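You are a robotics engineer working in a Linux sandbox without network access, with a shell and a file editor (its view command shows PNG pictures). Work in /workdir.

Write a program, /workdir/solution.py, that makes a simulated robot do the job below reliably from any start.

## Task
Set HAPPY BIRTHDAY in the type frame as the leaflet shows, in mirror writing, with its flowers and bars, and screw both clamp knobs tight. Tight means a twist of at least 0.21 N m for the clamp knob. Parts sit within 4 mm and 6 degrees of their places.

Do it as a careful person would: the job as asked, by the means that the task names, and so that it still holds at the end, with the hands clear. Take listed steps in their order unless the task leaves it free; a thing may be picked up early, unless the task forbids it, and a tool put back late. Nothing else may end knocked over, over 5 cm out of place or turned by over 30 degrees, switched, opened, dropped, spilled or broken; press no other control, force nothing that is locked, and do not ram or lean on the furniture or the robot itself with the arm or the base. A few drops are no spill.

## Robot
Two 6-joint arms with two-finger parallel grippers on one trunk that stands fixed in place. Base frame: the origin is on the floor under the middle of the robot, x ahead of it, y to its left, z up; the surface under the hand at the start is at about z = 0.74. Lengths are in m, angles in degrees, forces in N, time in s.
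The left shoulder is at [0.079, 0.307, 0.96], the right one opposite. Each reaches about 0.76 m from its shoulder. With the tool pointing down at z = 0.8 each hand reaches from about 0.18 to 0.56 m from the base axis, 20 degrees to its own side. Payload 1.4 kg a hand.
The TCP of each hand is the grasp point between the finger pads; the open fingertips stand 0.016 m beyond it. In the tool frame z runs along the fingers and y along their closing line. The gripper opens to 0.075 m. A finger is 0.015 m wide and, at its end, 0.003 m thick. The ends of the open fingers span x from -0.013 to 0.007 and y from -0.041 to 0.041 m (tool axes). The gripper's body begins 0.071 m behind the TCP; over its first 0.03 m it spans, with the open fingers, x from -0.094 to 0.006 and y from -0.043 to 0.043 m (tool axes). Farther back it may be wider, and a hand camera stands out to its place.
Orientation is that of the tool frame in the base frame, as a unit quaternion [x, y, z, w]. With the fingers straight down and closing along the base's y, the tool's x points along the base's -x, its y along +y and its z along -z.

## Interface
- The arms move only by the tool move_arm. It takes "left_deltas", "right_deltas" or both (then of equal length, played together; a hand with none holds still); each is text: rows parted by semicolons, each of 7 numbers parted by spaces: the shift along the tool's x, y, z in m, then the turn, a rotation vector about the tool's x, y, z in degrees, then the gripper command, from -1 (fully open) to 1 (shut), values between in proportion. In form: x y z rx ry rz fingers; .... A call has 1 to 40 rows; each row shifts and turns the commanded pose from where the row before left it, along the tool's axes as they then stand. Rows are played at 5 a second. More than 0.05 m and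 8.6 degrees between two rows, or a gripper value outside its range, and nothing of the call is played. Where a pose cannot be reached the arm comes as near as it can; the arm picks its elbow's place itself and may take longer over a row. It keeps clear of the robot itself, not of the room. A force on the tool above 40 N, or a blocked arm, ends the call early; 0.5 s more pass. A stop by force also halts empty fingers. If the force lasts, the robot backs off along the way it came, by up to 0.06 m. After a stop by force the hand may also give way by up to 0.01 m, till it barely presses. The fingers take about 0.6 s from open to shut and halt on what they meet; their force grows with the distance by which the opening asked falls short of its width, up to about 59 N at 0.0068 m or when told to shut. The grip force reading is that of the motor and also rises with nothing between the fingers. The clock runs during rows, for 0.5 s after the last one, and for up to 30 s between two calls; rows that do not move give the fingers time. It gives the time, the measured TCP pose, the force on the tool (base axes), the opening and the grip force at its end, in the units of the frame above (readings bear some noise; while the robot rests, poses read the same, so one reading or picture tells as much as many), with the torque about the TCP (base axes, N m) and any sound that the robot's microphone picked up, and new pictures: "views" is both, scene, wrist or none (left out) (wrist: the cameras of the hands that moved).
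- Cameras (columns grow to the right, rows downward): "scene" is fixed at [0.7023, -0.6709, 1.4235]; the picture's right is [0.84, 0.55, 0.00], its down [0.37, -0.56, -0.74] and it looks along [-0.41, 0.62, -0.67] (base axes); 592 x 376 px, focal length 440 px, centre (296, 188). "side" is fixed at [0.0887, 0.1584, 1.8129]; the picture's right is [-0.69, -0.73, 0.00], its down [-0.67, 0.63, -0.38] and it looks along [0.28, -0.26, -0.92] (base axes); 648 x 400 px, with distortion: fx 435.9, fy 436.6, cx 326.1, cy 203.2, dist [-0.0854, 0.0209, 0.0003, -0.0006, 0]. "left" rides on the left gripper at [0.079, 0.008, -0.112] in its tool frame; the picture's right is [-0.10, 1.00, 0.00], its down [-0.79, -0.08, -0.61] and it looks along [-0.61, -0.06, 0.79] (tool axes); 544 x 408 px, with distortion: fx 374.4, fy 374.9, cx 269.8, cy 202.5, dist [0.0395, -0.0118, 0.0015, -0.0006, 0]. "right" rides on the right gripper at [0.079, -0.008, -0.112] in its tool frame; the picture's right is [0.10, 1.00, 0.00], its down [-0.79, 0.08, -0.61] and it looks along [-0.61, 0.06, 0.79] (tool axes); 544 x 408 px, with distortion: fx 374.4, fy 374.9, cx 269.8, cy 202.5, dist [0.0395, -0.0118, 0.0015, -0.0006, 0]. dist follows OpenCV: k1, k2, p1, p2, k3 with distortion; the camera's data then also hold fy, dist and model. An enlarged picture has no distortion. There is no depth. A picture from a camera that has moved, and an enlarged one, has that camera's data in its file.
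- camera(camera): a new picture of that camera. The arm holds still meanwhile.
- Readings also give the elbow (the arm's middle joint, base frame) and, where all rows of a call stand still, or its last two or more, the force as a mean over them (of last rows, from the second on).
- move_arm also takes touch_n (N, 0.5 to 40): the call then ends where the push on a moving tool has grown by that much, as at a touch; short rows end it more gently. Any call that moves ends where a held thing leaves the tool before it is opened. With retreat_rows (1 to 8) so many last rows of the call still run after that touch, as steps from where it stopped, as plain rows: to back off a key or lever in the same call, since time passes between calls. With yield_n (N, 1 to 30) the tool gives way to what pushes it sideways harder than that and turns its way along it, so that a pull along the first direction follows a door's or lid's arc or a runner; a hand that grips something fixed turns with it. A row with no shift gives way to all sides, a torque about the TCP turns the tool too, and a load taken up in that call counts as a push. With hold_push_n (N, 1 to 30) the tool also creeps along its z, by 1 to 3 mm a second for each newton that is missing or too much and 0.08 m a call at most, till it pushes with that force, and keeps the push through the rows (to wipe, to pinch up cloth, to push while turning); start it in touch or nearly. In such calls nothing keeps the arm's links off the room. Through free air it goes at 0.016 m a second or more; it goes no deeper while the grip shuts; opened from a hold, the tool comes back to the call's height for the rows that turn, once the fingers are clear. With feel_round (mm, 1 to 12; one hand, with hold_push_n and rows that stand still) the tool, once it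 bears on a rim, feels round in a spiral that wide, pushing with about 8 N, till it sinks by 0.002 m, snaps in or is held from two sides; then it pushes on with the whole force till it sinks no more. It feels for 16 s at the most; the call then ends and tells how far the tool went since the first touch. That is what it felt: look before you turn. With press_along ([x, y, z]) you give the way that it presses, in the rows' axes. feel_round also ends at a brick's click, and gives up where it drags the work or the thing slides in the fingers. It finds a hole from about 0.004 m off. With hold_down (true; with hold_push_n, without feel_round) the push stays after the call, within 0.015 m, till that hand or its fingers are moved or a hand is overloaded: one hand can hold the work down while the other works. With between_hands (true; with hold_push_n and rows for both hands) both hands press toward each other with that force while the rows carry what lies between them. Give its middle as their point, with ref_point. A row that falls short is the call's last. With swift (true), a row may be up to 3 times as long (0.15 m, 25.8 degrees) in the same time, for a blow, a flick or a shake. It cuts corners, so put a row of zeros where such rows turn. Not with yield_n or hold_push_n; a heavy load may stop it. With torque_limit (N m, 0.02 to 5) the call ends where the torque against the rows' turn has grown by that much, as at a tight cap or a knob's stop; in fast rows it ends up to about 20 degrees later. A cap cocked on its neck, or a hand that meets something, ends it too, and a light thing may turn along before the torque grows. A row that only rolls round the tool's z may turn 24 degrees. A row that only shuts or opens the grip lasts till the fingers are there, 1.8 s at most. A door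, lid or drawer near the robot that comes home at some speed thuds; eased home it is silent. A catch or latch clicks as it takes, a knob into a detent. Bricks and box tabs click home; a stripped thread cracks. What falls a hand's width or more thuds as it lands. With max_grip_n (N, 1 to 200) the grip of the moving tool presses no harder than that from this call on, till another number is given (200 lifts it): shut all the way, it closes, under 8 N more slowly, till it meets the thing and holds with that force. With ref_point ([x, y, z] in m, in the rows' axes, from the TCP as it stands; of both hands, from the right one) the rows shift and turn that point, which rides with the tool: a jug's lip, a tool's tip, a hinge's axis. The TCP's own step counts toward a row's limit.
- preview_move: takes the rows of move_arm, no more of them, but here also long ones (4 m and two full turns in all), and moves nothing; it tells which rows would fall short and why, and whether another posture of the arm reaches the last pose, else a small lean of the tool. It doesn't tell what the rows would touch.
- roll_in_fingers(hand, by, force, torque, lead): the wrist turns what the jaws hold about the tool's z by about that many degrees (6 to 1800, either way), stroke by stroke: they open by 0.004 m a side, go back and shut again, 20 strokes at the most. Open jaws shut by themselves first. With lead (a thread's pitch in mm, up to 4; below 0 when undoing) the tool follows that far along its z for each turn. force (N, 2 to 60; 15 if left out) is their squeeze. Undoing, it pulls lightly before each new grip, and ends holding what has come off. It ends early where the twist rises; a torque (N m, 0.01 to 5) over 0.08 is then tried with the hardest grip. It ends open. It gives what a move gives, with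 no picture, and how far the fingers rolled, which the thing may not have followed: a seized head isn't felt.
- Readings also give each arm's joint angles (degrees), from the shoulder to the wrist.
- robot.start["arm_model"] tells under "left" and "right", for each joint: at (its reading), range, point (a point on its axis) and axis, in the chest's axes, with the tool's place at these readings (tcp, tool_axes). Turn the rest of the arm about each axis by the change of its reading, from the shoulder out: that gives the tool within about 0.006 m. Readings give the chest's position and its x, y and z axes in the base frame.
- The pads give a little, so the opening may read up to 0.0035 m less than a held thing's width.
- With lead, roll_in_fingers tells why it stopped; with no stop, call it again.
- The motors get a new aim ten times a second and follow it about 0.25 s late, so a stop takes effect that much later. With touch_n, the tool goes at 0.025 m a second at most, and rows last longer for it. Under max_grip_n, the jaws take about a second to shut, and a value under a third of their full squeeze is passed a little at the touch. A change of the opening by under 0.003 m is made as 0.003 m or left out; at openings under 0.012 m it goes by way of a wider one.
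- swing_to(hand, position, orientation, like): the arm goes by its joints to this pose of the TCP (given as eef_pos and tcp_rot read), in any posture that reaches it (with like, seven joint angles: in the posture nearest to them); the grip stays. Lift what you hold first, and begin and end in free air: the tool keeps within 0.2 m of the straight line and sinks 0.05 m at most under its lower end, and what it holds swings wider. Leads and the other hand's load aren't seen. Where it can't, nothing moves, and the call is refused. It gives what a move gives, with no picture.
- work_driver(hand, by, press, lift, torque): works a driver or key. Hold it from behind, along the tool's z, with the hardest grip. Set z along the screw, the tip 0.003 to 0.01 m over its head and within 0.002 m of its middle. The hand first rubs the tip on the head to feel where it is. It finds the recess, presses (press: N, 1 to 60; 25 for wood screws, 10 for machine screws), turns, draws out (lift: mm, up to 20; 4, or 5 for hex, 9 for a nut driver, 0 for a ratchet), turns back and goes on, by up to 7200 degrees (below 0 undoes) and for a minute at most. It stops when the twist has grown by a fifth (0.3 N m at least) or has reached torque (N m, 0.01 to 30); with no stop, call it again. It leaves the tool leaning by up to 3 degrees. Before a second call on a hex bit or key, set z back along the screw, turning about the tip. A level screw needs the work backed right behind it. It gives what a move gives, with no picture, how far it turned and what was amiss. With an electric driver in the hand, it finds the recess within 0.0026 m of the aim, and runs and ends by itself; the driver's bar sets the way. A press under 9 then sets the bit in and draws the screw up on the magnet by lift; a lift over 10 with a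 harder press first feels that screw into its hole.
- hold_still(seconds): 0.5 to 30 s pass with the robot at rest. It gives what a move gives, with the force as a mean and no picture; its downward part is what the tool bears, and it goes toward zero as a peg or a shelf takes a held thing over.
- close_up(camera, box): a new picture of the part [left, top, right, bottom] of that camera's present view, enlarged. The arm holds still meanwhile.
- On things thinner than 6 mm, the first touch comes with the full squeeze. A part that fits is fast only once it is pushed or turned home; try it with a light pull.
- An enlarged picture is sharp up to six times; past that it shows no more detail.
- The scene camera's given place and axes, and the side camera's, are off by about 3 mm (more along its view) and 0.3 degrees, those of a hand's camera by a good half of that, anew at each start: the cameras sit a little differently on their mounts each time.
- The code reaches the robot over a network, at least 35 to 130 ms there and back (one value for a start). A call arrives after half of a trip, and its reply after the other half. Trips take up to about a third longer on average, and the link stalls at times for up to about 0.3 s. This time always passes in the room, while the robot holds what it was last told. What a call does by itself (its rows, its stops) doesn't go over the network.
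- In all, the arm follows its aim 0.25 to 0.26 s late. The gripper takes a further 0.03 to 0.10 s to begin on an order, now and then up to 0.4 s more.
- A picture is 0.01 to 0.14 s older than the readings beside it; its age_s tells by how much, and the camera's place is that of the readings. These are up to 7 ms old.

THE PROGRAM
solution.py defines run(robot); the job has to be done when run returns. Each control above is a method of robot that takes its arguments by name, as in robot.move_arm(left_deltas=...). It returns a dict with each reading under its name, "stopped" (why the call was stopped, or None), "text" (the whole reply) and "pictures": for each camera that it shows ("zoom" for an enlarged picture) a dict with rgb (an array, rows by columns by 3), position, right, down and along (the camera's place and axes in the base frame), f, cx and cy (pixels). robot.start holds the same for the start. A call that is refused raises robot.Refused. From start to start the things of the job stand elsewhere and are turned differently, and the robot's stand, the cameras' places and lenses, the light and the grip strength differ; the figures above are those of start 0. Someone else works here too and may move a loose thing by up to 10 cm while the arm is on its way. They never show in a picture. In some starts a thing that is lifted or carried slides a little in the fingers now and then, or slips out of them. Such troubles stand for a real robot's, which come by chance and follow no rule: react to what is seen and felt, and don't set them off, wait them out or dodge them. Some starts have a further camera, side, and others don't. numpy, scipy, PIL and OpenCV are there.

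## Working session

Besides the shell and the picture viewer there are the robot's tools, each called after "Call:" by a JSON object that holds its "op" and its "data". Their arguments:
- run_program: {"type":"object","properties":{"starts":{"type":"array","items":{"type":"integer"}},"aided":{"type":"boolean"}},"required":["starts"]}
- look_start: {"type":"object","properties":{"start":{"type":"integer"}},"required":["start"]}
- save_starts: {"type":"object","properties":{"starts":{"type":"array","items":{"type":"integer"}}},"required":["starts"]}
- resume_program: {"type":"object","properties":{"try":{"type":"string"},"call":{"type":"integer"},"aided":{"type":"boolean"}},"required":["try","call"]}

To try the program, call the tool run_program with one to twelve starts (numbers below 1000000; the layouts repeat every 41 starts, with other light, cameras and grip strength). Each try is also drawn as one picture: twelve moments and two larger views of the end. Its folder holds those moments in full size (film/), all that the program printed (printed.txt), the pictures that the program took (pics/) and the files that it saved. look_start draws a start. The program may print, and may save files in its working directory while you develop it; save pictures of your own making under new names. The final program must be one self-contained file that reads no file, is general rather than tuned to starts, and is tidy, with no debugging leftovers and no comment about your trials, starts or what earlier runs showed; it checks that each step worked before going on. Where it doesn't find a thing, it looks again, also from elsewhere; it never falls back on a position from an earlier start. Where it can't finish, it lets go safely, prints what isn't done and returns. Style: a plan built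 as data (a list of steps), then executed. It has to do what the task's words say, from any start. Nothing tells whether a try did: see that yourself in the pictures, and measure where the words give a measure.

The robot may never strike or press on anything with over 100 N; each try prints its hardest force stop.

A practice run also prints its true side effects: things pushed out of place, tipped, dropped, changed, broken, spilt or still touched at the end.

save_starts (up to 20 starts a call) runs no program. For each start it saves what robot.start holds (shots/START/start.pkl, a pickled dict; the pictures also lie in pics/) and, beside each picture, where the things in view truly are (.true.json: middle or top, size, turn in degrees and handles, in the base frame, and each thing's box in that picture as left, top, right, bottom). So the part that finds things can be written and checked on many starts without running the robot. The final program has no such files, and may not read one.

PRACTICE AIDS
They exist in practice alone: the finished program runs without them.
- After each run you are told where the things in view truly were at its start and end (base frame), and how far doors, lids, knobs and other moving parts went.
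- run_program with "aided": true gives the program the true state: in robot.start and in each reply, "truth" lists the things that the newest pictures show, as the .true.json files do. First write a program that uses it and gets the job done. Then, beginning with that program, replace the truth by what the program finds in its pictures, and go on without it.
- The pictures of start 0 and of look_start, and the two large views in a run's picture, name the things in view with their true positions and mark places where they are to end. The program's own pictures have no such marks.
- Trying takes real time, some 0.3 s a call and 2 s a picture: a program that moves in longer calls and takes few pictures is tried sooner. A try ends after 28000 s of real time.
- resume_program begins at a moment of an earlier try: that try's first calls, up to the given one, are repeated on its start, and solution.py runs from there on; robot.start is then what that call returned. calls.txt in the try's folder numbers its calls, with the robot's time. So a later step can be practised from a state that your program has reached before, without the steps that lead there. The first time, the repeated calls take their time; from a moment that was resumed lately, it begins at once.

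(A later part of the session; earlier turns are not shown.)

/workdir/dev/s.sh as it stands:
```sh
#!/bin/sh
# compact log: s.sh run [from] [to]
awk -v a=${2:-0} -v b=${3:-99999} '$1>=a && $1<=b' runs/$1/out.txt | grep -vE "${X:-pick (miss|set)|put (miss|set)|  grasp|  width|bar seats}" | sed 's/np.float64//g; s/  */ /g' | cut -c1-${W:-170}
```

```bash
cd /workdir; cat src/f_plan.py
```

```text
# ---------------------------------------------------------------- choosing a grip and a way in

TIP = np.array([0.001, 0, FINGERTIP])
FINGER_BODY = Solids.around(FINGER[:8], FINGER[4:])
RELAY_COST, SWITCH_COST = 7, 1


@dataclass
class Grip:
    """The tool's pose in a thing's own axes, and the thing's width between the fingers.

    A rough grip may turn the thing, and only serves to take it to a better place on the table.
    """
    T: np.ndarray
    width: float
    cost: float
    rough: bool = False


@dataclass
class Seat:
    """Where a thing goes, in the frame's axes: poses in free air, poses in touch, and how it lies when let go.

    The fingers open by release each, and then shove it that far toward the far rail.
    """
    clear: list
    touch: list
    home: np.ndarray
    release: float
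    axis: np.ndarray = None
    shove: float = 0.0
    stud: bool = False


@dataclass
class Move:
    cost: float
    thing: Thing
    T: np.ndarray
    hand: str
    grip: Grip
    seat: Seat
    opening: float = None


def gripping_faces(kind):
    """For each way to close on an upright thing: the turn, the width, places along it (mm) and the fingertips' height."""
    if kind == 'knob':
        return [(yaw * DEG, 2 * KNOB_RADIUS, [0], KNOB_HEAD + 2 * MM) for yaw in range(0, 180, 15)]
    if kind == 'clamp':
        return [(0, HANDLE[1], [0], CLAMP[2] + 6 * MM), (np.pi / 2, HANDLE[0], [0], CLAMP[2] + 5 * MM)]
    if kind == 'bar':
        return [(0, BAR[1], [0, -20, 20, -40, 40], 7 * MM)]
    return [(0, DEPTH, [0, -2, -4], WOOD - 9.5 * MM), (np.pi / 2, WIDTH[kind], [0], WOOD - 11 * MM)]


def exact_grips(kind):
    slide = 20 if kind == 'bar' else 3
    return [Grip(downward([x * MM, 0, z], yaw + back, lean * DEG) @ shift(-TIP), width, ((lean - 12) / 25) ** 2 + (x / slide) ** 2 / 2)
            for yaw, width, places, z in gripping_faces(kind) for x, back, lean in itertools.product(places, (0, np.pi), range(-10, 45, 10))]


def rough_grips(kind):
    faces = [(yaw, width, places, z, 0) for yaw, width, places, z in gripping_faces(kind)]
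    if kind in WIDTH:
        faces = [(yaw, width, [0, 6 - (WIDTH[kind] + DEPTH - width) / 2 / MM], z, 0) for yaw, width, _, z, _ in faces]
        faces += [(s * np.arctan2(WIDTH[kind], DEPTH), np.hypot(WIDTH[kind], DEPTH), [0], WOOD - 9 * MM, 2) for s in (-1, 1)]
        faces += [(0, DEPTH, [0], WOOD - 4.5 * MM, 3)]
    options = []
    for yaw, width, places, z, cost in faces:
        skews = [0] if kind == 'knob' else [0, -8, 8] if cost else [0, -10, 10, -20, 20]
        for x, back, skewed, tilt, lean in itertools.product(places, (0, 180), skews, (0, -12, 12), [*range(-35, 45, 7), 46, 50, 53]):
            T = flat(0, 0, yaw + back * DEG, z) @ flat(x * MM, 0, skewed * DEG, 0) @ turn(tilt * DEG * X) @ downward(np.zeros(3), 0, lean * DEG)
            options.append(Grip(T @ shift(-TIP), width + 0.2 * MM * (abs(skewed) + abs(tilt)),
                                cost + (skewed / 12) ** 2 + (tilt / 9) ** 2 + (lean / 40) ** 2 + abs(x) / (30 if kind == 'bar' else 4), True))
    return options


def awkwardness(points):
    """How far these points lie outside the part of the table where the hands work well."""
    far = np.min([np.linalg.norm((points - shoulder(hand))[..., :2], axis=-1) for hand in SIDE], 0)
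    return np.maximum(0, far - 0.55) + np.maximum(0, 0.28 - points[..., 0])


GRIPS = {kind: exact_grips(kind) for kind in STOCK}


def block_seat(x, y, gap, height, shove):
    """A block goes in tipped back, so that the far finger clears the bar, and slides up to its right neighbour."""
    home = flat(x - 1.5 * MM, y, -np.pi / 2, BED)
    tipped = turn(-20 * DEG * Y, home[:3, 3] - DEPTH / 2 * X) @ home
    clear, touch = [(0, gap, 24 * MM), (0, gap, height)], [(0, -3 * MM, height), (0, -2.5 * MM, -MM)]
    return Seat(*[[shift(p) @ tipped for p in points] for points in (clear, touch)], shift(1.5 * MM * X) @ home, 7 * MM, X, shove)


def bar_seat(x, gap, shove):
    """A bar goes in right end first, slides up to the side rail and is levelled."""
    home = flat(x - gap, 0, np.pi / 2, BED)
    corner = home[:3, 3] - [BAR[1] / 2, INSIDE[1] - 1 * MM, 0]
    clear, touch = [(0, 5, 24, 5), (0, 5, 3, 5)], [(0, -4, 2, 5), (0, -3.5, -1, 0)]
    return Seat(*[[shift(np.array(p[:3]) * MM) @ turn(p[3] * DEG * X, corner) @ turn(-15 * DEG * Y, corner) @ home for p in points]
                  for points in (clear, touch)], shift(gap * bool(shove) * X) @ home, 3.5 * MM, X, shove)


def clamp_seat(x):
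    """The clamp bar is slid up to the type above the studs' posts, then goes down like a spacing bar."""
    home = flat(x, 0, np.pi / 2, BED)
    corner = home[:3, 3] - [0, INSIDE[1] - 1 * MM, 0]
    back = (STUDS[0, 0] + 2.3 * MM - x + CLAMP[1] / 2) / 2 / MM
    clear = [(back, 5, 26, 5), (back, 5, 13.5, 5)]
    touch = [(4, 5, 13.5, 5), (2.5, 5, -0.5, 5), (2, -5, 0, 5), (2, -4.5, -2, 0)]
    return Seat(*[[shift(np.array(p[:3]) * MM) @ turn(p[3] * DEG * X, corner) @ home for p in points] for points in (clear, touch)],
                home, 3 * MM)


def knob_seat(stud, yaw=0.0):
    """A knob is brought over its stud and pressed lightly onto it."""
    top = flat(*stud, yaw, STUD_TOP)
    return Seat([shift(z * MM * Z) @ top for z in (10, 3)], [shift(-8 * MM * Z) @ top], shift(-3 * MM * Z) @ top, 6 * MM, stud=True)


def table_seat(home):
    return Seat([shift(10 * MM * Z) @ home], [shift(-1.5 * MM * Z) @ home], home, 6 * MM)


class Planner:
    def __init__(self, world):
        self.world = world

    def crowding(self, tools, openings, thing):
        """A cost for the hand's nearness to anything but this thing at these poses."""
        world, gap = self.world, 1.0
        centre = tools[-1][:3, 3]
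        room = world.solids([thing], centre, 0.2)
        corners = np.vstack([apply(t.T, t.shape.corners) for t in world.things if t is not thing])
        corners = corners[np.linalg.norm(corners - centre, axis=1) < 0.08]
        for T, opening in itertools.product(tools, openings):
            points = apply(T, hand_points(opening))
            body = points[:len(HAND_POINTS)]
            local = apply(inv(T), corners)
            local[:, 1] = abs(local[:, 1]) - opening / 2
            gap = min(gap, room.gap(points).min(), points[:, 2].min() - TABLE, body[:, 2].min() - TABLE - 0.008,
                      room.gap(body).min() - 0.005, FINGER_BODY.gap(local).min(initial=1))
        return np.inf if gap < -2 * MM else (max(0, 3.5 * MM - gap) / (1.5 * MM)) ** 2

    def taking(self, T, grip, thing):
        """The cost of the hand's way down to a thing at T, and how wide it opens for that."""
        tools = [shift(z * Z) @ T @ grip.T for z in (0.02, 0.01, 0)]
        options = []
        for spare, cost in ((0.018, 0), (0.011, 2), (0.007, 6)):
            if not options or min(options)[0] > cost:
                options.append((self.crowding(tools, [grip.width + spare], thing) + cost, grip.width + spare))
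        return min(options)

    def putting(self, seat, grip, thing):
        frame = self.world.frame.T
        last = seat.touch[-1]
        rest = pose(last[:3, :3], last[:3, 3] + (seat.home[:3, 3] - last[:3, 3]) * [0, 1, 0] + MM * Z)
        return max(self.crowding([frame @ T @ grip.T for T in seat.clear], [grip.width], thing),
                   self.crowding([frame @ rest @ grip.T], [grip.width, grip.width + 2 * seat.release], thing))

    def reach(self, hand, poses, options):
        """Strain of the arm for each of the thing's poses (first axes) and grips (last axis), there and above."""
        tools = poses[..., None, :, :] @ np.array([grip.T for grip in options])
        return np.maximum(self.world.strain(hand, tools), self.world.strain(hand, shift(0.03 * Z) @ tools))

    def stroke(self, hand, stud, tool):
        """The longest clockwise turn, from one heading to another, of a knob on this stud with the tool so placed on it."""
        yaws = np.arange(360, -360, -4) * DEG
        poses = self.world.frame.T @ np.array([flat(*stud, yaw, POST_TOP + 8 * MM) for yaw in yaws])
        costs = self.reach(hand, poses, [Grip(tool, 0, 0)])[:, 0]
        run = max((list(run) for free, run in itertools.groupby(range(len(yaws)), lambda k: costs[k] < 4) if free), key=len, default=[0])
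        return yaws[run[0]], yaws[run[-1]]

    def final_grips(self, hand, thing, seat):
        """The cost of each grip for bringing the thing into its seat with this hand."""
        options, frame = GRIPS[thing.kind], self.world.frame.T
        if seat.stud:
            leans = {round(grip.T[2, 0], 3): grip.T for grip in options}
            sweeps = {lean: -np.diff(self.stroke(hand, seat.home[:2, 3], T))[0] for lean, T in leans.items()}
            return np.array([20 / sweep + 4 * abs(grip.T[2, 0]) if (sweep := sweeps[round(grip.T[2, 0], 3)]) > 1 else np.inf for grip in options])
        costs = 2 * self.reach(hand, frame @ np.array(seat.clear + seat.touch), options).max(0)
        for k, grip in enumerate(options):
            if seat.axis is not None and abs((seat.home @ grip.T)[:3, 1] @ seat.axis) < 0.9:
                costs[k] = np.inf
            if np.isfinite(costs[k]):
                costs[k] += grip.cost + self.putting(seat, grip, thing)
        return costs

    def seat_cost(self, kind, seat):
        return min(self.final_grips(hand, Thing(kind, None), seat).min() for hand in SIDE)

    def free_spots(self, thing):
        """Poses on the table, among the other things, with room around them."""
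        world = self.world
        area = ConvexHull([t.T[:2, 3] for t in world.things] + world.found_at).equations
        spots = grid(np.arange(0.2, 0.7, 0.025), np.arange(-0.5, 0.55, 0.025), [TABLE])
        spots = spots[(spots[:, :2] @ area[:, :2].T + area[:, 2]).max(1) < -0.005]
        room = world.solids([thing])
        gaps = room.gap(spots + 4 * MM * Z)
        poses = np.array([flat(x, y, yaw) for (x, y, _), yaw in
                          itertools.product(spots[gaps >= min(0.036, np.percentile(gaps, 90))], np.arange(0, 360, 30) * DEG)])
        if thing.shape.radius > 0.05:
            gaps = np.array([room.gap(apply(T, np.linspace([-0.085, 0, 0.004], [0.085, 0, 0.004], 9))).min() for T in poses])
            poses = poses[gaps >= min(0.024, np.percentile(gaps, 98))]
        return poses

    def relays(self, thing, T, hand, options, spots, onward):
        """Moves of a thing at T to one of these spots, from each of which it costs onward to go on."""
        costs = self.reach(hand, T, options) + [grip.cost for grip in options]
        moves = []
        for k in np.flatnonzero(np.isfinite(costs)):
            totals = costs[k] + onward + self.reach(hand, spots, [options[k]])[:, 0] + 4 * np.linalg.norm(spots[:, :3, 3] - T[:3, 3], axis=1)
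            moves += [Move(RELAY_COST + totals[i], thing, T, hand, options[k], table_seat(self.world.in_frame(spots[i])))
                      for i in np.argsort(totals)[:12:4] if np.isfinite(totals[i])]
        return moves

    def plan(self, things, seat, busy):
        """The best next move for one of these things: into the seat, or to a place on the table that suits it better."""
        kind = things[0].kind
        final = {hand: self.final_grips(hand, things[0], seat) + SWITCH_COST * (hand != busy) for hand in SIDE}
        options, moves = GRIPS[kind], []
        starts = [(thing, thing.T @ turn(yaw * Z)) for thing in things for yaw in (0, np.pi)[:1 + (kind in TWO_WAYS)]]
        for (thing, T), hand in itertools.product(starts, SIDE):
            costs = self.reach(hand, T, options) + final[hand]
            moves += [Move(cost, thing, T, hand, grip, seat) for cost, grip in zip(costs, options) if np.isfinite(cost)]
        best, least = self.cheapest(moves, seat), min(costs.min() for costs in final.values())
        if best is None or best.cost > RELAY_COST + least:
            spots = self.free_spots(things[0])
            onward = np.min([(self.reach(hand, spots, options) + final[hand]).min(1) for hand in SIDE], 0)
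            moves = [move for (thing, T), hand in itertools.product(starts, SIDE) for move in self.relays(thing, T, hand, options, spots, onward)]
            best = self.cheapest(moves, seat, best)
            if best is None or best.cost > 3 * RELAY_COST + least:
                best = self.cheapest([move for thing in things for move in self.rough_relays(thing, spots, onward + RELAY_COST)], seat, best)
        return best

    def rough_relays(self, thing, spots, onward):
        options, moves = rough_grips(thing.kind), []
        for hand in SIDE:
            costs = self.reach(hand, thing.T, options) + [grip.cost for grip in options]
            few = np.argsort(costs)[:150]
            costs = [costs[k] + self.taking(thing.T, options[k], thing)[0] if np.isfinite(costs[k]) else np.inf for k in few]
            moves += self.relays(thing, thing.T, hand, [options[few[k]] for k in np.argsort(costs)[:8]], spots, onward)
        return moves

    def cheapest(self, moves, seat, best=None):
        """The best of these moves once the room for the hand is reckoned in."""
        for move in sorted(moves, key=lambda move: move.cost):
            if best is not None and move.cost > best.cost:
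                break
            extra, move.opening = self.taking(move.T, move.grip, move.thing)
            R = (move.T @ move.grip.T)[:3, :3]
            extra += sum(5 * np.exp(-(rotvec(R.T @ failed) ** 2).sum() / (20 * DEG) ** 2) for failed in move.thing.failures[1:])
            move.cost += extra + (self.putting(move.seat, move.grip, move.thing) if move.seat is not seat and np.isfinite(extra) else 0)
            if move.cost < (best.cost if best else np.inf):
                best = move
        return best

    def takeable(self, thing):
        """The least cost of gripping a thing where it lies."""
        options = GRIPS[thing.kind]
        moves = [Move(cost, thing, thing.T, hand, grip, None) for hand in SIDE
                 for cost, grip in zip(self.reach(hand, thing.T, options), options) if np.isfinite(cost)]
        return getattr(self.cheapest(moves, None), 'cost', np.inf)

    def stroking(self, turns, costs, start, end, touched):
        """The cost, hand and turn (one of these) with which the shut fingers best go from one point to another."""
        options = []
        for hand in SIDE:
            strains = np.max([self.world.strain(hand, shift(p) @ turns) for p in (start, end, start + 0.025 * Z)], 0)
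            options += [(cost, hand, T) for cost, T in zip(strains + costs, turns) if np.isfinite(cost)]
        best = (np.inf, None, None)
        for cost, hand, T in sorted(options, key=lambda option: option[0])[:300]:
            if cost < best[0]:
                cost += self.crowding([shift(p) @ T for p in (start + 0.015 * Z, start)], [0], None)
                cost += self.crowding([shift(end) @ T], [0], touched) if touched else 0
                best = min(best, (cost, hand, T), key=lambda option: option[0])
        return best

    def pushing(self, start, end):
        way = unit(end - start)
        turns = np.array([turn(-tilt * np.cross(Z, way)) @ downward(np.zeros(3), np.arctan2(way[1], way[0]) + yaw, lean) @ shift(-TIP)
                          for tilt, yaw, lean in grid([10, 20, 30, 40], [-90, 0, 90, 180], range(-10, 45, 10)) * DEG])
        return self.stroking(turns, 3 * (1 + turns[:, 2, 2]), start, end, None)

    def dragging(self, thing):
        """How best to draw a thing to a handier place with a fingertip on its top: from where to where, the hand and its turn."""
        room, top = self.world.solids([thing]), thing.shape.corners[:, 2].max()
        rim = apply(thing.T, thing.shape.edges[thing.shape.edges[:, 2] < MM, :3]) + 3 * MM * Z
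        least = min(4 * MM, room.gap(rim).min() - MM)
        ways = [length * rot(yaw * Z)[:, 0] for length, yaw in grid([0.015, 0.03, 0.045, 0.06], np.arange(0, 360, 15) * DEG)]
        ways = [way for way in ways if all(room.gap(rim + share * way).min() > least for share in (0.25, 0.5, 0.75, 1))]
        tips = np.vstack([FINGER[:4], FINGER[:4] * [1, -1, 1]])
        turns = [downward(np.zeros(3), yaw, lean) @ turn(roll * Z) for yaw, lean, roll in
                 grid(range(0, 360, 15), range(0, 70, 6), range(-120, 121, 30)) * DEG]
        turns = np.array([shift(-np.average(p := apply(T, tips), 0, np.exp(-(p[:, 2] - p[:, 2].min()) / (0.3 * MM)))) @ T for T in turns])
        for way in sorted(ways, key=lambda way: awkwardness(thing.middle + way) + 0.3 * max(0, 0.02 - room.gap(rim + way).min()))[:12:3]:
            start = apply(thing.T, top * Z) - 3 * MM * unit(way)
            cost, hand, T = self.stroking(turns, 2 * (1 + turns[:, 2, 2]), start + 4 * MM * Z, start + way, thing)
            if np.isfinite(cost):
                return start, start + way, hand, T
        raise Trouble(f'the {thing.kind} is out of reach')
```

```bash
cd /workdir; sed -n 1,270p src/g_job.py
```

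```text
# ---------------------------------------------------------------- the job

PITCH, KNOB_SEATED = 1.0 * MM, 21 * MM
# Readings of the twist (N m) hold up to 0.1 of the joints' friction, and tight is 0.21.
RUNNING_TWIST, TIGHT_TWIST, FULL_TWIST = 0.15, 0.32, 0.4


class Typesetter:
    def __init__(self, robot):
        self.robot, self.world = robot, World()
        self.arms = {hand: Arm(robot, self.world, hand) for hand in SIDE}
        self.planner, self.dice = Planner(self.world), np.random.default_rng(0)
        self.busy, self.parts, self.lost_at = 'left', {}, {}

    def take_turn(self, hand):
        """The arm of this hand, with the other one out of its way."""
        for other in self.arms.values():
            if other.hand != hand:
                other.park()
        self.busy = hand
        return self.arms[hand]

    # Looking.

    def look(self, arm):
        """Take a picture with the arm's camera and learn from it; return the things that it showed."""
        view = arm.view = View(self.robot.camera(camera=arm.hand)['pictures'][arm.hand], arm.hand)
        self.world.aim(view)
        tool = arm.tool
        margin = grid([-.0015, .0015], [-.0015, .002], [-.0015, .0015])
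        view.cover(apply(tool, prism(rectangle(0.096, 0.14, (-0.042, 0)), -0.09, -0.056)))
        for s in (-1, 1):
            view.cover(apply(tool, ((FINGER[:, None] + margin).reshape(-1, 3) + Y * arm.width / 2) * [1, s, 1]))
        if arm.held:
            view.balance(self.world.grey[arm.hand])
            self.check_grasp(arm, view)
            for hull in arm.held.shape.hulls:
                view.cover(apply(tool @ arm.grasp, (hull[:, None] + margin).reshape(-1, 3)))
        self.world.prepare(view)
        return self.world.observe(view)

    def check_grasp(self, arm, view):
        """See how the held thing lies between the fingers, and whether it has slid."""
        tool, thing = arm.tool, arm.held
        T = tool @ arm.grasp
        axes = carry(T[:3, 3] - apply(tool, TIP)) @ np.kron(np.eye(2), tool[:3, :3])
        pivot = 0.2 if thing.kind == 'knob' else 1
        stayed, slid = [fit_edges(view, thing.shape, T, axes @ np.diag((np.array(doubt) * spread(1, 1)) ** 2) @ axes.T, play, Solids([]))
                        for doubt, play in (([0.8, 0.8, 0.6, 0.4, pivot, 0.4], 2 * MM), ([4, 1.2, 4, 0.8, 7 * pivot, 0.8], 9 * MM))]
        shares = [fit.share if fit is not None and fit.count >= 15 else 0 for fit in (stayed, slid)]
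        self.log('  grasp', [fit and ((offset(arm.grasp, inv(tool) @ fit.T) / spread(1, 1)).round(1), round(float(fit.share), 2)) for fit in (stayed, slid)])
        if shares[1] > max(0.55, shares[0] + 0.12):
            arm.grasp, arm.grasp_share = inv(tool) @ slid.T, shares[1]
        elif shares[0] > max(0.5, arm.grasp_share - 0.05):
            arm.grasp, arm.grasp_share = inv(tool) @ stayed.T, max(shares[0], arm.grasp_share)

    def scan(self, points, weights, heights):
        """Look from wherever shows the most weight of these points; return the view and the things in it."""
        world, best = self.world, (0, None, None)
        for hand, arm in self.arms.items():
            n = 1500
            targets = points[self.dice.choice(len(points), n, p=weights / weights.sum())]
            yaws, leans, tilts = self.dice.uniform([-180, -25, -25], [180, 45, 25], (n, 3)).T * DEG
            poses = np.array([downward(np.zeros(3), yaw, lean) @ turn(tilt * X) for yaw, lean, tilt in zip(yaws, leans, tilts)])
            sight = poses[:, :3, :3] @ [-0.45, 0, 0.893]
            eyes = targets + sight * (self.dice.uniform(*heights, n) / sight[:, 2])[:, None]
            poses[:, :3, 3] = eyes - poses[:, :3, :3] @ HAND_CAMERA[hand][:3, 3]
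            costs = world.strain(hand, poses) + abs(world.angles_for(hand, poses) - world.angles(hand)).max(1) + 3 * (hand != self.busy)
            bulk, blind = arm.bulk()[::3], arm.blind_view()
            for k in np.flatnonzero(np.isfinite(costs))[:150]:
                body = apply(poses[k], bulk)
                if body[:, 2].min() > CRUISE + 0.005 and world.easel.gap(body).min() > 0.035 and (body[:, 1] * SIDE[hand]).min() > -0.25:
                    blind.T = poses[k] @ HAND_CAMERA[hand]
                    gain = weights @ (self.shown(blind, points) * np.minimum(blind.detail(points), 1 / heights[0] / 3)) / (1 + costs[k] / 12)
                    best = max(best, (gain, hand, poses[k]), key=lambda option: option[0])
        if not best[0]:
            raise Trouble('there is no place left to look from')
        arm = self.take_turn(best[1])
        arm.rise()
        arm.opening = 0.0
        arm.travel(best[2])
        seen = self.look(arm)
        return arm.view, seen

    def shown(self, view, points):
        corners = points[:, None] + grid([-0.018, 0.018], [-0.018, 0.018], [0])
        return view.shows(corners).all(1) & (view.detail(points) > 0.7) & ~self.world.easel.hide(points, view.eye, 0.01)

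    def search(self, found, near=None, most=30):
        """Scan the table, beginning round the point near, till found() holds; return whether it does."""
        world = self.world
        points = grid(world.frame.T[0, 3] + np.arange(-0.21, 0.26, 0.025), np.arange(-0.52, 0.6, 0.025), [TABLE + 0.015])
        points = points[world.easel.gap(points) > 0.01]
        weights = np.exp(-((points[:, 1] - world.frame.T[1, 3]) / 0.5) ** 4)
        if near is not None:
            weights = 0.02 * weights + np.exp(-((points - near)[:, :2] ** 2).sum(1) / 0.09 ** 2)
        interest = np.full(len(points), 3.0)
        for k in range(most):
            if found():
                break
            for thing in world.things:
                if not thing.sure and world.lacking()[thing.kind]:
                    weights[np.linalg.norm(points - thing.middle, axis=1) < 0.03] += 2 * weights.mean()
            view, _ = self.scan(points, weights, (0.24, 0.34) if k < 15 and near is None else (0.2, 0.3))
            weights[self.shown(view, points)] *= 0.15
            apart = np.linalg.norm(points[:, None] - world.strays(view), axis=2).min(1, initial=1)
            hinted = apart < (0.07 if world.lacking()['bar'] else 0.035)
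            weights[hinted] += interest[hinted]
            interest[hinted] *= 0.4
            self.log('scan', dict(world.lacking()), (apart < 0.02).sum())
        return found()

    def inspect(self, things):
        """Look at these things from close above; return the pose of each as it would be if it need not lie flat."""
        poses = dict.fromkeys(things)
        for _ in range(3):
            left = [thing for thing in things if poses[thing] is None]
            if left:
                points = np.vstack([apply(t.T, np.linspace(t.shape.corners.min(0), t.shape.corners.max(0), 5)[::4 if t.shape.radius < 0.05 else 1])
                                    for t in left])
                view, _ = self.scan(points, np.ones(len(points)), (0.17, 0.27))
                poses.update({thing: self.world.fit_freely(view, thing) for thing in left})
        return poses

    # Handling.

    def pick(self, arm, thing, grip, opening):
        """Close in on the thing, grip it and lift it."""
        self.lost_at[thing.kind] = thing.middle
        arm.rise()
        arm.opening = opening
        arm.travel(arm.above(thing.T @ grip.T))
        first_try, thing.failures = not thing.failures, (*thing.failures, (thing.T @ grip.T)[:3, :3])
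        if thing not in self.look(arm) and (first_try or not thing.sure) and not grip.rough:
            thing.missed = 1
            raise Trouble(f'the {thing.kind} is not where it was')
        if not np.isfinite(self.planner.taking(thing.T, grip, thing)[0]):
            raise Trouble(f'something is in the way of the {thing.kind}')
        arm.glide(thing.T @ grip.T)
        seen = self.look(arm)
        self.log('  pick miss', thing in seen, (offset(thing.T @ grip.T, arm.tool) / spread(1, 1)).round(1))
        if arm.settle(thing.T @ grip.T, np.array([1.5, 1.5, 1.2, 2, 2, 2]) * spread(1, 1), TIP) > 4.5:
            raise Trouble(f'the hand does not get to the {thing.kind}')
        self.log('  pick set ', (offset(thing.T @ grip.T, arm.tool) / spread(1, 1)).round(1))
        grasp = inv(arm.tool) @ thing.T
        arm.fingers(0, max_grip_n=200)
        self.log('  width', arm.width, grip.width, arm.reply[arm.hand + '_grip_force'])
        if not (6 * MM if grip.rough else grip.width - 4.5 * MM) < arm.width < grip.width + 2 * MM:
            arm.fingers(opening)
            thing.missed = 1
            raise Trouble(f'the fingers did not close on the {thing.kind}')
        self.world.remove(thing)
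        thing.failures = ()
        arm.take(thing, shift(apply(grasp, grip.T[:3, 3]) * [1, 0, 1]) @ inv(grip.T))
        arm.grasp_share = 0.0
        arm.rise()
        self.look(arm)

    def lower(self, arm, seat, tolerance=np.array([1, 1.5, 1.5, 1, 2, 1.5])):
        """Bring the held thing into its seat."""
        world = self.world

        def tool_at(T):
            return world.frame.T @ T @ inv(arm.grasp)

        arm.travel(arm.above(tool_at(seat.clear[0])))
        self.look(arm)
        for T in seat.clear:
            if abs(offset(arm.tool, tool_at(T))[:3]).max() > 2 * MM:
                arm.glide(tool_at(T), pace=6 * MM)
                self.look(arm)
            self.log('  put miss', (offset(world.frame.T @ T, arm.tool @ arm.grasp) / spread(1, 1)).round(1))
            miss = arm.settle(tool_at(T), tolerance * spread(1, 1) * (1 if T is seat.clear[-1] else 1.6), arm.grasp[:3, 3])
            self.log('  put set ', (offset(world.frame.T @ T, arm.tool @ arm.grasp) / spread(1, 1)).round(1))
            if miss > 6:
                raise Trouble(f'the {arm.held.kind} does not get to its place')
        arm.glide(*map(tool_at, seat.touch), pace=4 * MM, touching=True)
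        self.log('  put down', (offset(world.frame.T @ seat.touch[-1], arm.tool @ arm.grasp) / spread(1, 1)).round(1))

    def put(self, arm, seat, rough=False):
        """Bring the held thing into its seat and let go; return whether it is seen to lie there."""
        world, thing = self.world, arm.held
        self.lower(arm, seat)
        arm.fingers(arm.width + 2 * MM + 2 * seat.release)
        thing.T, thing.merit = world.frame.T @ seat.home, 1.0
        self.lost_at[thing.kind] = thing.middle
        world.add(thing, np.r_[2.5 * MM, 2.5 * MM, LYING_FLAT[2:5], (4 if rough else 1) * min(5 * DEG, 2 * MM / thing.shape.radius)])
        if seat.shove:
            arm.glide(shift(seat.shove * world.frame.T[:3, 0] + 1.5 * MM * (Y + Z)) @ arm.tool, pace=5 * MM, touching=True, rest=1)
            arm.glide(shift(-4 * MM * world.frame.T[:3, 0]) @ arm.tool, rest=0, touching=True)
        arm.rise()
        seen = thing in self.look(arm)
        self.log('  lies', seen, (offset(world.frame.T @ seat.home, thing.T) / spread(1, 1)).round(1))
        return seen

    def stroke(self, hand, T, start, end, press, moved):
        """Lead the shut fingers, turned as T, from one point to another, pressing down by so much."""
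        arm = self.take_turn(hand)
        arm.rise()
        arm.opening = 0.0
        above = shift(start + (4 * MM if press else 0) * Z) @ T
        arm.travel(arm.above(above))
        self.look(arm)
        arm.glide(above)
        arm.settle(above, spread(2, 3), apply(inv(T), np.zeros(3)))
        if press:
            arm.glide(shift(start - press * Z) @ T, pace=5 * MM, touching=True, rest=1)
        arm.glide(shift(end - press * Z) @ T, pace=5 * MM, touching=True)
        self.log('  stroked', (offset(shift(end) @ T, arm.tool) / spread(1, 1)).round(1))
        if not press:
            arm.glide(shift(4 * MM * unit(start - end)) @ arm.tool, touching=True, rest=0)
        for thing, way in moved.items():
            thing.T = shift(way) @ thing.T
            self.world.loosen(thing, 2 + np.linalg.norm(way) / MM / 10, min(15 if press else 4, 3 * MM / thing.shape.radius / DEG))
        arm.rise()
        return self.look(arm)

    def push(self, start, end, moved):
        """Push with shut fingertips from one point of the frame to another."""
        start, end = apply(self.world.frame.T, np.array([start, end]))
        cost, hand, T = self.planner.pushing(start, end)
        self.log('push', cost, hand)
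        if hand is None:
            raise Trouble('there is no room to push')
        self.stroke(hand, T, start, end, 0, moved)

    def drag(self, thing):
        start, end, hand, T = self.planner.dragging(thing)
        self.log('drag', thing.kind, hand, start, end, T[:3, 2], T[:3, 1])
        self.lost_at[thing.kind] = end
        thing.missed = thing not in self.stroke(hand, T, start, end, 8 * MM, {thing: end - start})

    def take_for(self, kind, seat):
        """Get a thing of this kind into a hand that can bring it into the seat; return that arm."""
        world = self.world
        for _ in range(10):
            if not self.search(lambda: world.loose(kind), self.lost_at.get(kind)):
                raise Trouble(f'no {kind} was found')
            move = self.planner.plan(world.loose(kind), seat, self.busy)
            if move is None:
                self.drag(world.loose(kind)[0])
                continue
            self.log('move', kind, move.hand, 'cost %.1f' % move.cost, 'direct' if move.seat is seat else 'relay', 'rough' * move.grip.rough, move.T[:2, 3], move.grip.T[:3, 3] / MM, move.grip.T[:3, 2], move.opening)
            arm = self.make(move, move.seat is not seat)
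            if arm.held:
                return arm
        raise Trouble(f'the {kind} could not be taken')

    def make(self, move, relay):
        arm, move.thing.T = self.take_turn(move.hand), move.T
        self.pick(arm, move.thing, move.grip, move.opening)
        if relay:
            move.thing.missed = not self.put(arm, move.seat, move.grip.rough)
        return arm

    def recover(self):
        """After trouble: lift the hand clear, and lay down on the table whatever it still holds."""
        self.arms[self.busy].command_known = False
        for arm in self.arms.values():
            if arm.held:
                self.lost_at[arm.held.kind] = arm.tool[:3, 3]
                arm.fingers(0)
                if arm.width < arm.held_width / 2:
                    self.world.held[arm.hand] = None
            elif arm.width > 6 * MM and not arm.opening:
                arm.fingers(arm.width + 10 * MM)
            arm.rise()
            if arm.held:
                thing, grip = arm.held, Grip(inv(arm.grasp), arm.width, 0)
                spots = self.planner.free_spots(thing)
```

```bash
cd /workdir; sed -n 271,520p src/g_job.py; cat dev/rec.py dev/full.py
```

```text
                costs = self.planner.reach(arm.hand, spots, [grip])[:, 0] + 4 * np.linalg.norm(spots[:, :3, 3] - arm.tool[:3, 3], axis=1)
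                seats = [(costs[k], table_seat(self.world.in_frame(spots[k]))) for k in np.argsort(costs)[:30]]
                thing.missed = not self.put(arm, min(seats, key=lambda s: s[0] + self.planner.putting(s[1], grip, thing))[1], True)

    # The steps.

    def find_frame(self):
        """Find the frame and the leaflet behind it, from well above the table."""
        for arm in self.arms.values():
            arm.swing(ik(arm.hand, arm.home()))
        for x, y, yaw, hand in itertools.product((0.38, 0.3), (0.17, 0.06), (60, 30), SIDE):
            arm = self.take_turn(hand)
            arm.opening = 0.0
            arm.travel(downward([x, y * SIDE[hand], 0.93], -yaw * DEG * SIDE[hand], -5 * DEG))
            self.look(arm)
            if self.world.frame is not None:
                break
        else:
            raise Trouble('the type frame was not found')
        frame, found = self.world.frame.T, []
        for hand, lean in ((arm.hand, 35), *itertools.product(SIDE, (45, 25))):
            arm = self.take_turn(hand)
            arm.travel(downward([frame[0, 3] - 0.06, frame[1, 3] + 0.06 * SIDE[hand], 0.98], -15 * DEG * SIDE[hand], lean * DEG))
            self.look(arm)
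            found.append(find_leaflet(arm.view, frame))
            if found[-1][0] > 0.55:
                break
        self.world.easel = EASEL.at(max(found, key=lambda entry: entry[0])[1])
        self.log('frame', self.world.frame.T[:3, 3], 'easel', [(m, T[:2, 3], heading(T)) for m, T in found])

    def find_parts(self):
        self.search(lambda: not self.world.lacking(), most=20)
        self.world.found_at = [thing.T[:2, 3] for thing in self.world.things]

    def fetch_far_parts(self):
        """While the frame is empty the hand can reach low over it: bring in the parts that lie behind it."""
        world, planner = self.world, self.planner
        for _ in range(14):
            far = [thing for kind in STOCK for thing in world.loose(kind) if world.in_frame(thing.T)[0, 3] > 0 and planner.takeable(thing) > 6]
            if not far:
                break
            thing = far[0]
            spots = planner.free_spots(thing)
            move = planner.cheapest(planner.rough_relays(thing, spots, 150 * awkwardness(spots[:, :3, 3])), None)
            self.log('fetch', thing.kind, thing.T[:2, 3], move and (move.cost, move.hand, move.grip.T[:3, 2], move.grip.cost))
            if move is None or move.cost > 35:
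                self.drag(thing)
            else:
                self.make(move, True)
            self.search(lambda: thing.sure or not world.lacking()[thing.kind], self.lost_at[thing.kind], 4)

    def set_part(self, name, kind, seat, place):
        """Bring a part into its seat in the frame and make sure that it lies flat there."""
        arm = self.take_for(kind, seat)
        thing, thing.placed, thing.place = arm.held, True, place
        if not self.put(arm, seat) or thing.shape.radius > 0.05:
            T = self.inspect([thing])[thing]
            lift = None if T is None else apply(self.world.in_frame(T), thing.shape.corners[thing.shape.corners[:, 2] == 0])[:, 2].max() - BED
            self.log('  inspected', lift, (offset(self.world.frame.T @ seat.home, thing.T) / spread(1, 1)).round(1))
            if T is None or lift > 4.5 * MM:
                thing.placed, thing.missed, thing.T = False, T is None, thing.T if T is None else T
                self.world.add(thing, spread(1.5, 1.5 * MM / thing.shape.radius / DEG))
                raise Trouble(f'the {kind} does not lie flat in the frame')
        self.parts[name] = thing

    def outline(self, name):
        """A part's corners, in the frame's axes."""
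        thing = self.parts[name]
        return apply(self.world.in_frame(thing.T), thing.shape.corners)

    def lay_bar(self, row, x):
        """Lay a spacing bar at x, or as far short of it as the arms need."""
        if row:
            face = min(self.outline(name)[:, 0].min() for name in self.parts) - BAR[1] / 2
            seats = [bar_seat(face, gap * MM, 0) for gap in (5, 8, 11, 14, 17, 20) if face - gap * MM > -0.035 or gap == 5]
        else:
            seats = [bar_seat(x, 2 * MM, 11 * MM)] + [bar_seat(x, gap * MM, 0) for gap in (12, 20, 28)]
        costs = [self.planner.seat_cost('bar', seat) + (3 if row else 4) * k for k, seat in enumerate(seats)]
        self.log('bar seats', costs)
        self.set_part(('bar', row), 'bar', seats[np.argmin(costs)], flat(x, 0, np.pi / 2, BED))

    def set_block(self, row, k, x, y):
        kind, bar = ROWS[row][k], self.world.in_frame(self.parts['bar', row].T)
        face = bar[0, 3] + (y - bar[1, 3]) * bar[0, 0] / bar[1, 0] - BAR[1] / 2
        backed = face > x + DEPTH / 2 - 4 * MM
        gap = max(0, self.outline((row, k - 1))[:, 1].max() - (y - WIDTH[kind] / 2)) if k else 0
        height = 13 if k == len(ROWS[row]) - 1 else 6 if k else 4
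        seat = block_seat(face - DEPTH / 2, y, gap + 4 * MM, height * MM, (16 if backed else 13) * MM)
        self.set_part((row, k), kind, seat, flat(x, y, -np.pi / 2, BED))

    def shortfall(self, name):
        """How far a part lies short of its place toward the far rail, at its worst corner."""
        thing = self.parts[name]
        return apply(thing.place, thing.shape.corners)[:, 0].min() - self.outline(name)[:, 0].min()

    def push_up(self, names, allowed):
        """Push those of these parts that lie short toward the far rail, with all that is before them."""
        for _ in range(2 * len(names) + 3):
            name = max(names, key=self.shortfall)
            thing, corners = self.parts[name], self.outline(name)
            self.log('short', [round(self.shortfall(n) / MM, 1) for n in names])
            if self.shortfall(name) < allowed:
                return
            y = corners[:, 1].mean()
            if thing.kind == 'bar':
                y += np.clip(8 * (corners[corners[:, 1] < y, 0].min() - corners[corners[:, 1] > y, 0].min()), -0.04, 0.04)
            home = apply(thing.place, thing.shape.corners)[:, 0].min()
            moved = {t: (self.world.frame.T @ t.place - t.T)[:3, 3] * X for t in self.parts.values() if t is thing or t.place[0, 3] > home + 0.02}
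            self.push([corners[:, 0].min() - 11 * MM, y, BED + 7 * MM], [home + 4 * MM, y, BED + 7 * MM], moved)
            self.inspect([thing])
        raise Trouble('the type does not close up')

    def lay_clamp(self, x):
        self.set_part('clamp', 'clamp', clamp_seat(x), flat(x, 0, np.pi / 2, BED))

    def roll(self, arm, stud, tool, yaws, heights, **options):
        """Turn the hand about a stud, from the first of these headings and heights of the knob to the second."""
        n = int(abs(yaws[1] - yaws[0]) / (7.5 * DEG)) + 3
        arm.follow([self.world.angles_for(arm.hand, self.world.frame.T @ flat(*stud, np.interp(s, (0, 1), yaws), np.interp(s, (0, 1), heights)) @ tool)
                    for s in eased(n)], **options)

    def start_knob(self, k):
        """Press a knob onto its stud and turn it till a light pull shows that the thread has caught."""
        world, stud = self.world, STUDS[k]
        arm = self.take_for('knob', knob_seat(stud))
        for aside in grid([0, -1, 1], [0, -1, 1])[[0, 0, 1, 2, 3, 6, 0]] * 1.2 * MM:
            yaws = self.planner.stroke(arm.hand, stud, inv(arm.grasp))
            seat = knob_seat(stud + aside, yaws[0])
            self.lower(arm, seat, np.array([0.6, 0.6, 1.5, 1, 1, 4]))
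            self.log('knob pressed', np.array(yaws) / DEG, world.in_frame(arm.tool @ arm.grasp)[:3, 3] / MM)
            self.roll(arm, stud, inv(arm.grasp), yaws, [seat.touch[0][2, 3]] * 2, touching=True)
            low = arm.tool
            arm.glide(shift(7 * MM * Z) @ low, pace=3 * MM, touching=True)
            self.log('knob pulled', world.in_frame(low @ arm.grasp)[:3, 3] / MM, (arm.tool - low)[:3, 3] / MM, arm.reply[arm.hand + '_contact_force'])
            if (arm.tool - low)[2, 3] < 3 * MM and world.in_frame(low @ arm.grasp)[2, 3] < STUD_TOP - MM:
                thing, thing.placed, thing.T = arm.held, True, world.frame.T @ flat(*stud, 0, STUD_TOP - 5 * MM)
                arm.glide(low, pace=3 * MM, touching=True, rest=0)
                arm.fingers(2 * (KNOB_RADIUS + seat.release))
                self.parts['knob', k] = world.add(thing, np.r_[0.3 * MM, 0.3 * MM, 1.5 * MM, LYING_FLAT[3:5], DEG])
                return
        raise Trouble('the knob does not catch on its stud')

    def grip_knob(self, arm, k, tool, yaw, force, look):
        """Take hold of a knob on its stud with the hand at this heading; return the knob's height."""
        world, stud, thing = self.world, STUDS[k], self.parts['knob', k]
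        height, opening = world.in_frame(thing.T)[2, 3], 2 * KNOB_RADIUS + 12 * MM
        goal = world.frame.T @ flat(*stud, yaw, height) @ tool
        now = world.in_frame(arm.tool @ inv(tool))
        if arm.opening > 2 * KNOB_RADIUS and np.linalg.norm(now[:3, 3] - [*stud, height]) < 0.01 and now[2, 2] > np.cos(4 * DEG):
            arm.opening = opening
            self.roll(arm, stud, tool, (yaw + 0.3 - (yaw + 0.3 - heading(now)) % (2 * np.pi), yaw), [height] * 2, rest=1)
        else:
            arm.rise()
            arm.opening = opening
            arm.travel(arm.above(goal))
            self.look(arm)
            arm.glide(goal)
        if look:
            seen = thing in self.look(arm)
            height = max(POST_TOP, world.in_frame(thing.T)[2, 3])
            self.log('  knob seen', seen, (world.in_frame(thing.T)[:3, 3] / MM).round(1))
        miss = arm.settle(world.frame.T @ flat(*stud, yaw, height) @ tool, np.array([1.8, 1.8, 1.8, 2, 2, 5]) * spread(1, 1), TIP)
        arm.fingers(0, max_grip_n=force)
        self.log('  knob grip', miss, arm.width)
        if abs(arm.width - 2 * KNOB_RADIUS) > 3 * MM:
            raise Trouble('the fingers did not close on the knob')
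        return height

    def tighten_knob(self, k):
        """Run a knob down stroke by stroke till it resists; then draw it up in small steps with the full grip, reading the twist."""
        world, stud, thing = self.world, STUDS[k], self.parts['knob', k]
        options = [(cost + SWITCH_COST * (hand != self.busy), hand, grip.T) for hand in SIDE
                   for cost, grip in zip(self.planner.final_grips(hand, thing, knob_seat(stud)), GRIPS['knob'])]
        _, hand, tool = min(options, key=lambda option: option[0])
        arm, (first, last), resists = self.take_turn(hand), self.planner.stroke(hand, stud, tool), False
        for count in range(int(8 * 2 * np.pi / (first - last)) + 5):
            height = self.grip_knob(arm, k, tool, first, 200 if resists else 35, resists or count % 2 == 0)
            yaws, twists = np.arange(first, max(last, first - 70 * DEG), -4 * DEG) if resists else np.linspace(first, last, 4), [0]
            for step in zip(yaws, yaws[1:]):
                self.roll(arm, stud, tool, step, [height - 0.5 * MM] * 2, touching=True, rest=0)
                twists.append(arm.reply[hand + '_ft_torque'][2])
                if min(twists[-2:]) > FULL_TWIST if resists else twists[-1] > RUNNING_TWIST:
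                    break
            self.log('stroke', resists, round(height / MM, 1), np.array([first, step[1]]) / DEG, twists[1:], arm.width)
            arm.fingers(2 * KNOB_RADIUS + 12 * MM)
            if resists and max(map(min, twists, twists[1:])) > TIGHT_TWIST and height < KNOB_SEATED + 2 * MM:
                return arm.rise()
            thing.T = shift(-min(PITCH * (first - step[1]) / (2 * np.pi), height - POST_TOP) * Z) @ thing.T
            world.cov[world.slots[thing][2], world.slots[thing][2]] += (0.4 * MM) ** 2
            resists = max(twists) > RUNNING_TWIST
        raise Trouble('the knob does not come tight')

    def finish(self):
        for arm in self.arms.values():
            arm.park()


def make_plan():
    """The steps, each as its description, its method and that method's arguments."""
    steps = [('find the type frame', Typesetter.find_frame, ()), ('find the parts', Typesetter.find_parts, ()),
             ('fetch the parts behind the frame', Typesetter.fetch_far_parts, ())]
    x = INSIDE[0]
    for row, text in enumerate(ROWS):
        steps.append((f'lay spacing bar {row + 1}', Typesetter.lay_bar, (row, x - BAR[1] / 2)))
        if row:
            steps.append(('close up the first row', Typesetter.push_up, ([('bar', row)], 1.5 * MM)))
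        x, y = x - BAR[1] - DEPTH, -INSIDE[1]
        for k, kind in enumerate(text):
            steps.append((f'set {kind} of {text}', Typesetter.set_block, (row, k, x + DEPTH / 2, y + WIDTH[kind] / 2)))
            y += WIDTH[kind]
    steps += [('close up the second row', Typesetter.push_up, ([(1, k) for k in range(len(ROWS[1]))], 2 * MM)),
              ('lay the clamp bar', Typesetter.lay_clamp, (x - CLAMP[1] / 2,))]
    for k in range(len(STUDS)):
        steps += [(f'start knob {k + 1} on its stud', Typesetter.start_knob, (k,)), (f'screw knob {k + 1} tight', Typesetter.tighten_knob, (k,))]
    return steps + [('take the hands clear', Typesetter.finish, ())]


PLAN = make_plan()
ATTEMPTS = 7


def carry_out(job, step):
    """Do one step, recovering and trying again after trouble; return the last trouble if it stays undone."""
    _, method, arguments = step
    trouble = None
    for _ in range(ATTEMPTS):
        try:
            if trouble:
                job.recover()
            return method(job, *arguments)
        except (Trouble, job.robot.Refused) as error:
            job.log('TROUBLE', step[0], error)
            trouble = error
    return trouble


def run(robot):
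    job = Typesetter(robot)
    for k, step in enumerate(PLAN):
        job.log('==', step[0])
        trouble = carry_out(job, step)
        if trouble:
            carry_out(job, ('let go', Typesetter.recover, ()))
            carry_out(job, PLAN[-1])
            print(f'Stopped: {trouble}. Not done: ' + '; '.join(text for text, _, _ in PLAN[k:]) + '.')
            return
    print('The type is set and both knobs are tight.')

import pickle as _pickle, time as _time, traceback as _tb, os as _os
np.set_printoptions(precision=3,suppress=True,linewidth=200)
def _thin(r):
    return {**r,'pictures':{k:{**p,'rgb':None} for k,p in r.get('pictures',{}).items()}}
class _Rec:
    def __init__(s,robot):
        s._r=robot;s.start=robot.start;s.Refused=robot.Refused;s.n=0;s.clock=0
        s._f=None if type(robot).__name__=='Fake' else open('log.pkl','wb')
        if s._f: _pickle.dump(_thin(robot.start),s._f)
    def __getattr__(s,name):
        fn=getattr(s._r,name)
        def call(**kw):
            try: r=fn(**kw)
            except s.Refused as e:
                if s._f: _pickle.dump((name,kw,{'refused':str(e)}),s._f)
                s.n+=1;_log(s,'REFUSED',name,str(e)[:200]);raise
            if s._f: _pickle.dump((name,kw,_thin(r)),s._f);s._f.flush()
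            s.n+=1;s.clock=r.get('clock',s.clock)
            if r.get('stopped'): _log(s,'STOPPED',name,r['stopped'])
            return r
        return call
_out=None
def _log(robot,*a):
    global _out
    if _out is None: _out=open('out.txt','w')
    print('%4d %5.0f'%(getattr(robot,'n',0),getattr(robot,'clock',0)),*a,file=_out,flush=True)
Typesetter.log=lambda self,*a:_log(self.robot,*a)
def _overlay(view,items,k=2):
    im=cv2.resize(view.rgb,None,fx=k,fy=k,interpolation=cv2.INTER_CUBIC)
    edge=cv2.morphologyEx(cv2.resize(view.free,None,fx=k,fy=k),cv2.MORPH_GRADIENT,np.ones((2,2)))>0
    im[edge]=(90,90,255)
    free,view.free=view.free,np.ones_like(view.free)
    for shape,T,col in items:
        e=seen_edges(view,shape,T,Solids([]))
        if len(e[0]):
            for p in view.pixels(apply(T,e[0])): cv2.circle(im,tuple(int(x) for x in ((p+.5)*k-.5)*16),16,col,-1,cv2.LINE_AA,4)
    view.free=free
    return im
_look=Typesetter.look
def _look2(self,arm,*a,**k):
    seen=_look(self,arm,*a,**k);view=arm.view
    items=[(t.shape,t.T,(0,255,0) if t in seen else (255,0,0)) for t in self.world.things if view.detail(t.middle)>.4 and abs(view.pixels(t.middle[None])[0]-view.centre).max()<(700 if t.shape.radius>.05 else 330)]
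    if arm.held: items.append((arm.held.shape,arm.tool@arm.grasp,(0,255,255)))
    cv2.imwrite('o%04d.jpg'%self.robot.n,_overlay(view,items)[...,::-1],[cv2.IMWRITE_JPEG_QUALITY,85])
    return seen
Typesetter.look=_look2

_run=run
def run(robot):
    t0=_time.time();rec=_Rec(robot)
    try: _run(rec)
    except Exception: _log(rec,_tb.format_exc());print(_tb.format_exc()[-300:])
    print('%.0f s'%(_time.time()-t0))
```

```bash
cd /workdir; ls runs/019_start2 | grep -v '^o0' ; X='zzz' dev/s.sh 019_start2 0 110
```

```text
calls.txt
film
film.png
log.pkl
out.txt
pics
printed.txt
solution.py
 0 0 == find the type frame
 8 14 frame [0.465 0.126 0.74 ] easel [((0.6858881690790202), array([0.681, 0.073]), (0.16362461737446835))]
 8 14 == find the parts
 10 20 scan {'*': 2, 'H': 1, 'A': 2, 'P': 1, 'Y': 1, 'I': 1, 'R': 1, 'D': 1, 'bar': 2, 'clamp': 1, 'knob': 1} 4
 12 24 scan {'*': 1, 'A': 2, 'P': 1, 'Y': 1, 'I': 1, 'R': 1, 'D': 1, 'clamp': 1, 'knob': 1} 0
 14 28 scan {'*': 1, 'A': 2, 'P': 1, 'Y': 1, 'I': 1, 'R': 1, 'D': 1, 'clamp': 1, 'knob': 1} 13
 16 34 scan {'*': 1, 'A': 2, 'P': 1, 'R': 1, 'D': 1, 'clamp': 1, 'knob': 1} 2
 18 38 scan {'*': 1, 'A': 2, 'P': 1, 'R': 1, 'D': 1, 'clamp': 1} 0
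 20 42 scan {'*': 1, 'A': 2, 'R': 1, 'clamp': 1} 0
 22 46 scan {'*': 1, 'A': 1, 'clamp': 1} 0
 25 57 scan {'*': 1, 'A': 1, 'clamp': 1} 0
 28 68 scan {'*': 1, 'clamp': 1} 0
 30 72 scan {'*': 1, 'clamp': 1} 0
 32 76 scan {'clamp': 1} 0
 35 90 scan {} 0
 35 90 == fetch the parts behind the frame
 35 90 == lay spacing bar 1
 35 90 bar seats [(1.0305766280388866), (4.0064), (8.0064), (12.0064)]
 35 90 move bar left cost 2.2 direct [0.534 0.326] [-1. 0. 23.] [ 0. 0. -1.] 0.036000000000000004
 40 104 pick miss True [ 1.1 -0.3 1.9 0. -0.1 -0.1]
 43 108 pick set [-1.2 -0.3 0.9 -1.7 0.5 0. ]
 44 109 width 0.0168 0.018000000000000002 58.0
 46 111 grasp [(array([ 0. , 0.2, -0. , 0. , 0.1, -0.1]), 0.87), (array([ 0.1, 0.2, 0.3, 0. , 1. , -0. ]), 0.81)]
 48 114 grasp [(array([ 0. , 0.1, -0.1, 0. , 0.3, -0.1]), 0.81), (array([ 0.2, 0.1, -0.2, 0. , 1.5, 0. ]), 0.84)]
 50 116 grasp [(array([ 0. , 0. , -0.2, 0. , 0.4, -0. ]), 0.81), (array([ 0.2, 0. , -0.5, 0. , 1.4, 0. ]), 0.84)]
 50 116 put miss [ 0.3 1.3 -0.6 0. 0. 0. ]
 50 116 put set [ 0.3 1.3 -0.6 0. 0. 0. ]
 52 119 grasp [(array([ 0. , 0. , -0.2, 0. , 0.4, -0. ]), 0.81), (array([ 0.2, 0. , -0.4, 0. , 1.5, 0. ]), 0.84)]
 52 119 put miss [ 1.4 -0.4 1.4 -0.1 -0.2 -0. ]
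 53 120 put set [ 0.5 0. 1.1 -0.1 0.1 0. ]
 54 123 put down [ 0.7 2. 5.8 1. -0.4 -0.1]
 59 129 lies True [ 3.3 -1. 0. 0. 0. -1.1]
 61 135 inspected 0.008431597921573393 [ 3.5 -1.5 0.1 0.2 -0.1 -2. ]
 61 135 TROUBLE lay spacing bar 1 the bar does not lie flat in the frame
 63 137 bar seats [(inf), (inf), (14.473419117462463), (12.0064)]
 63 137 move bar left cost 0.1 direct [0.513 0.457] [ 4.533 -0. 22.377] [-0.342 0. -0.94 ] 0.036000000000000004
 67 144 pick miss True [ 0. 0.4 1.1 -0. -0. 0.1]
 67 144 pick set [ 0. 0.4 1.1 -0. -0. 0.1]
 68 145 width 0.0168 0.018000000000000002 57.5
 70 147 grasp [(array([ 0.1, 0.3, 0.2, -0. , -0.2, -0.1]), 0.88), (array([-0.2, 0.3, 0.6, -0. , -0.2, -0.1]), 0.85)]
 72 152 grasp [(array([ 0.3, -0.1, 0.3, -0. , -0.2, -0.1]), 0.85), (array([-0.1, -0.2, 1.1, -0. , -0.3, -0.1]), 0.88)]
 74 154 grasp [(array([-0.2, 0. , -0.2, 0. , 0.1, 0.1]), 0.88), (array([-0.3, 0.1, -0.5, 0. , 0.2, 0.1]), 0.88)]
 74 154 put miss [-0.9 1. 0.4 0.4 0.3 0.1]
 74 154 put set [-0.9 1. 0.4 0.4 0.3 0.1]
 76 156 grasp [(array([-0.2, -0. , -0.2, 0. , 0. , 0. ]), 0.88), (array([-0.3, -0. , -0.4, 0. , 0.1, 0. ]), 0.88)]
 76 156 put miss [-0.1 -1.3 1.5 -0.2 0.1 -0.3]
 76 156 put set [-0.1 -1.3 1.5 -0.2 0.1 -0.3]
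 77 159 put down [ 3. 0.7 4.9 1. -0.8 0. ]
 80 162 lies True [ 1.7 0.1 -0.1 0.1 0.1 0.1]
 82 168 inspected 0.007503010313538876 [ 1.9 -0.6 -0.1 0.2 0. -0.2]
 82 168 TROUBLE lay spacing bar 1 the bar does not lie flat in the frame
 84 170 bar seats [(inf), (inf), (inf), (inf)]
 84 170 drag bar left [0.532 0.12 0.763] [0.525 0.133 0.763] [ 0.18 -0.104 -0.978] [ 0.847 -0.489 0.208]
 89 185 stroked [ 6.3 -8.6 1.6 -1.2 -1.5 -0.8]
 91 187 drag bar left [0.527 0.135 0.764] [0.585 0.151 0.764] [ 0.268 -0.155 -0.951] [ 0.824 -0.476 0.309]
 97 201 stroked [ 0. -0.5 -5.9 -0.1 -0.2 -0.1]
 99 203 move bar left cost 1.9 direct [0.502 0.123] [ 1.794 -0. 22.931] [-0.174 0. -0.985] 0.036000000000000004
 104 210 pick miss True [-1.3 2.1 9. 0.5 0.1 0.1]
 108 216 TROUBLE lay spacing bar 1 the hand does not get to the bar
```

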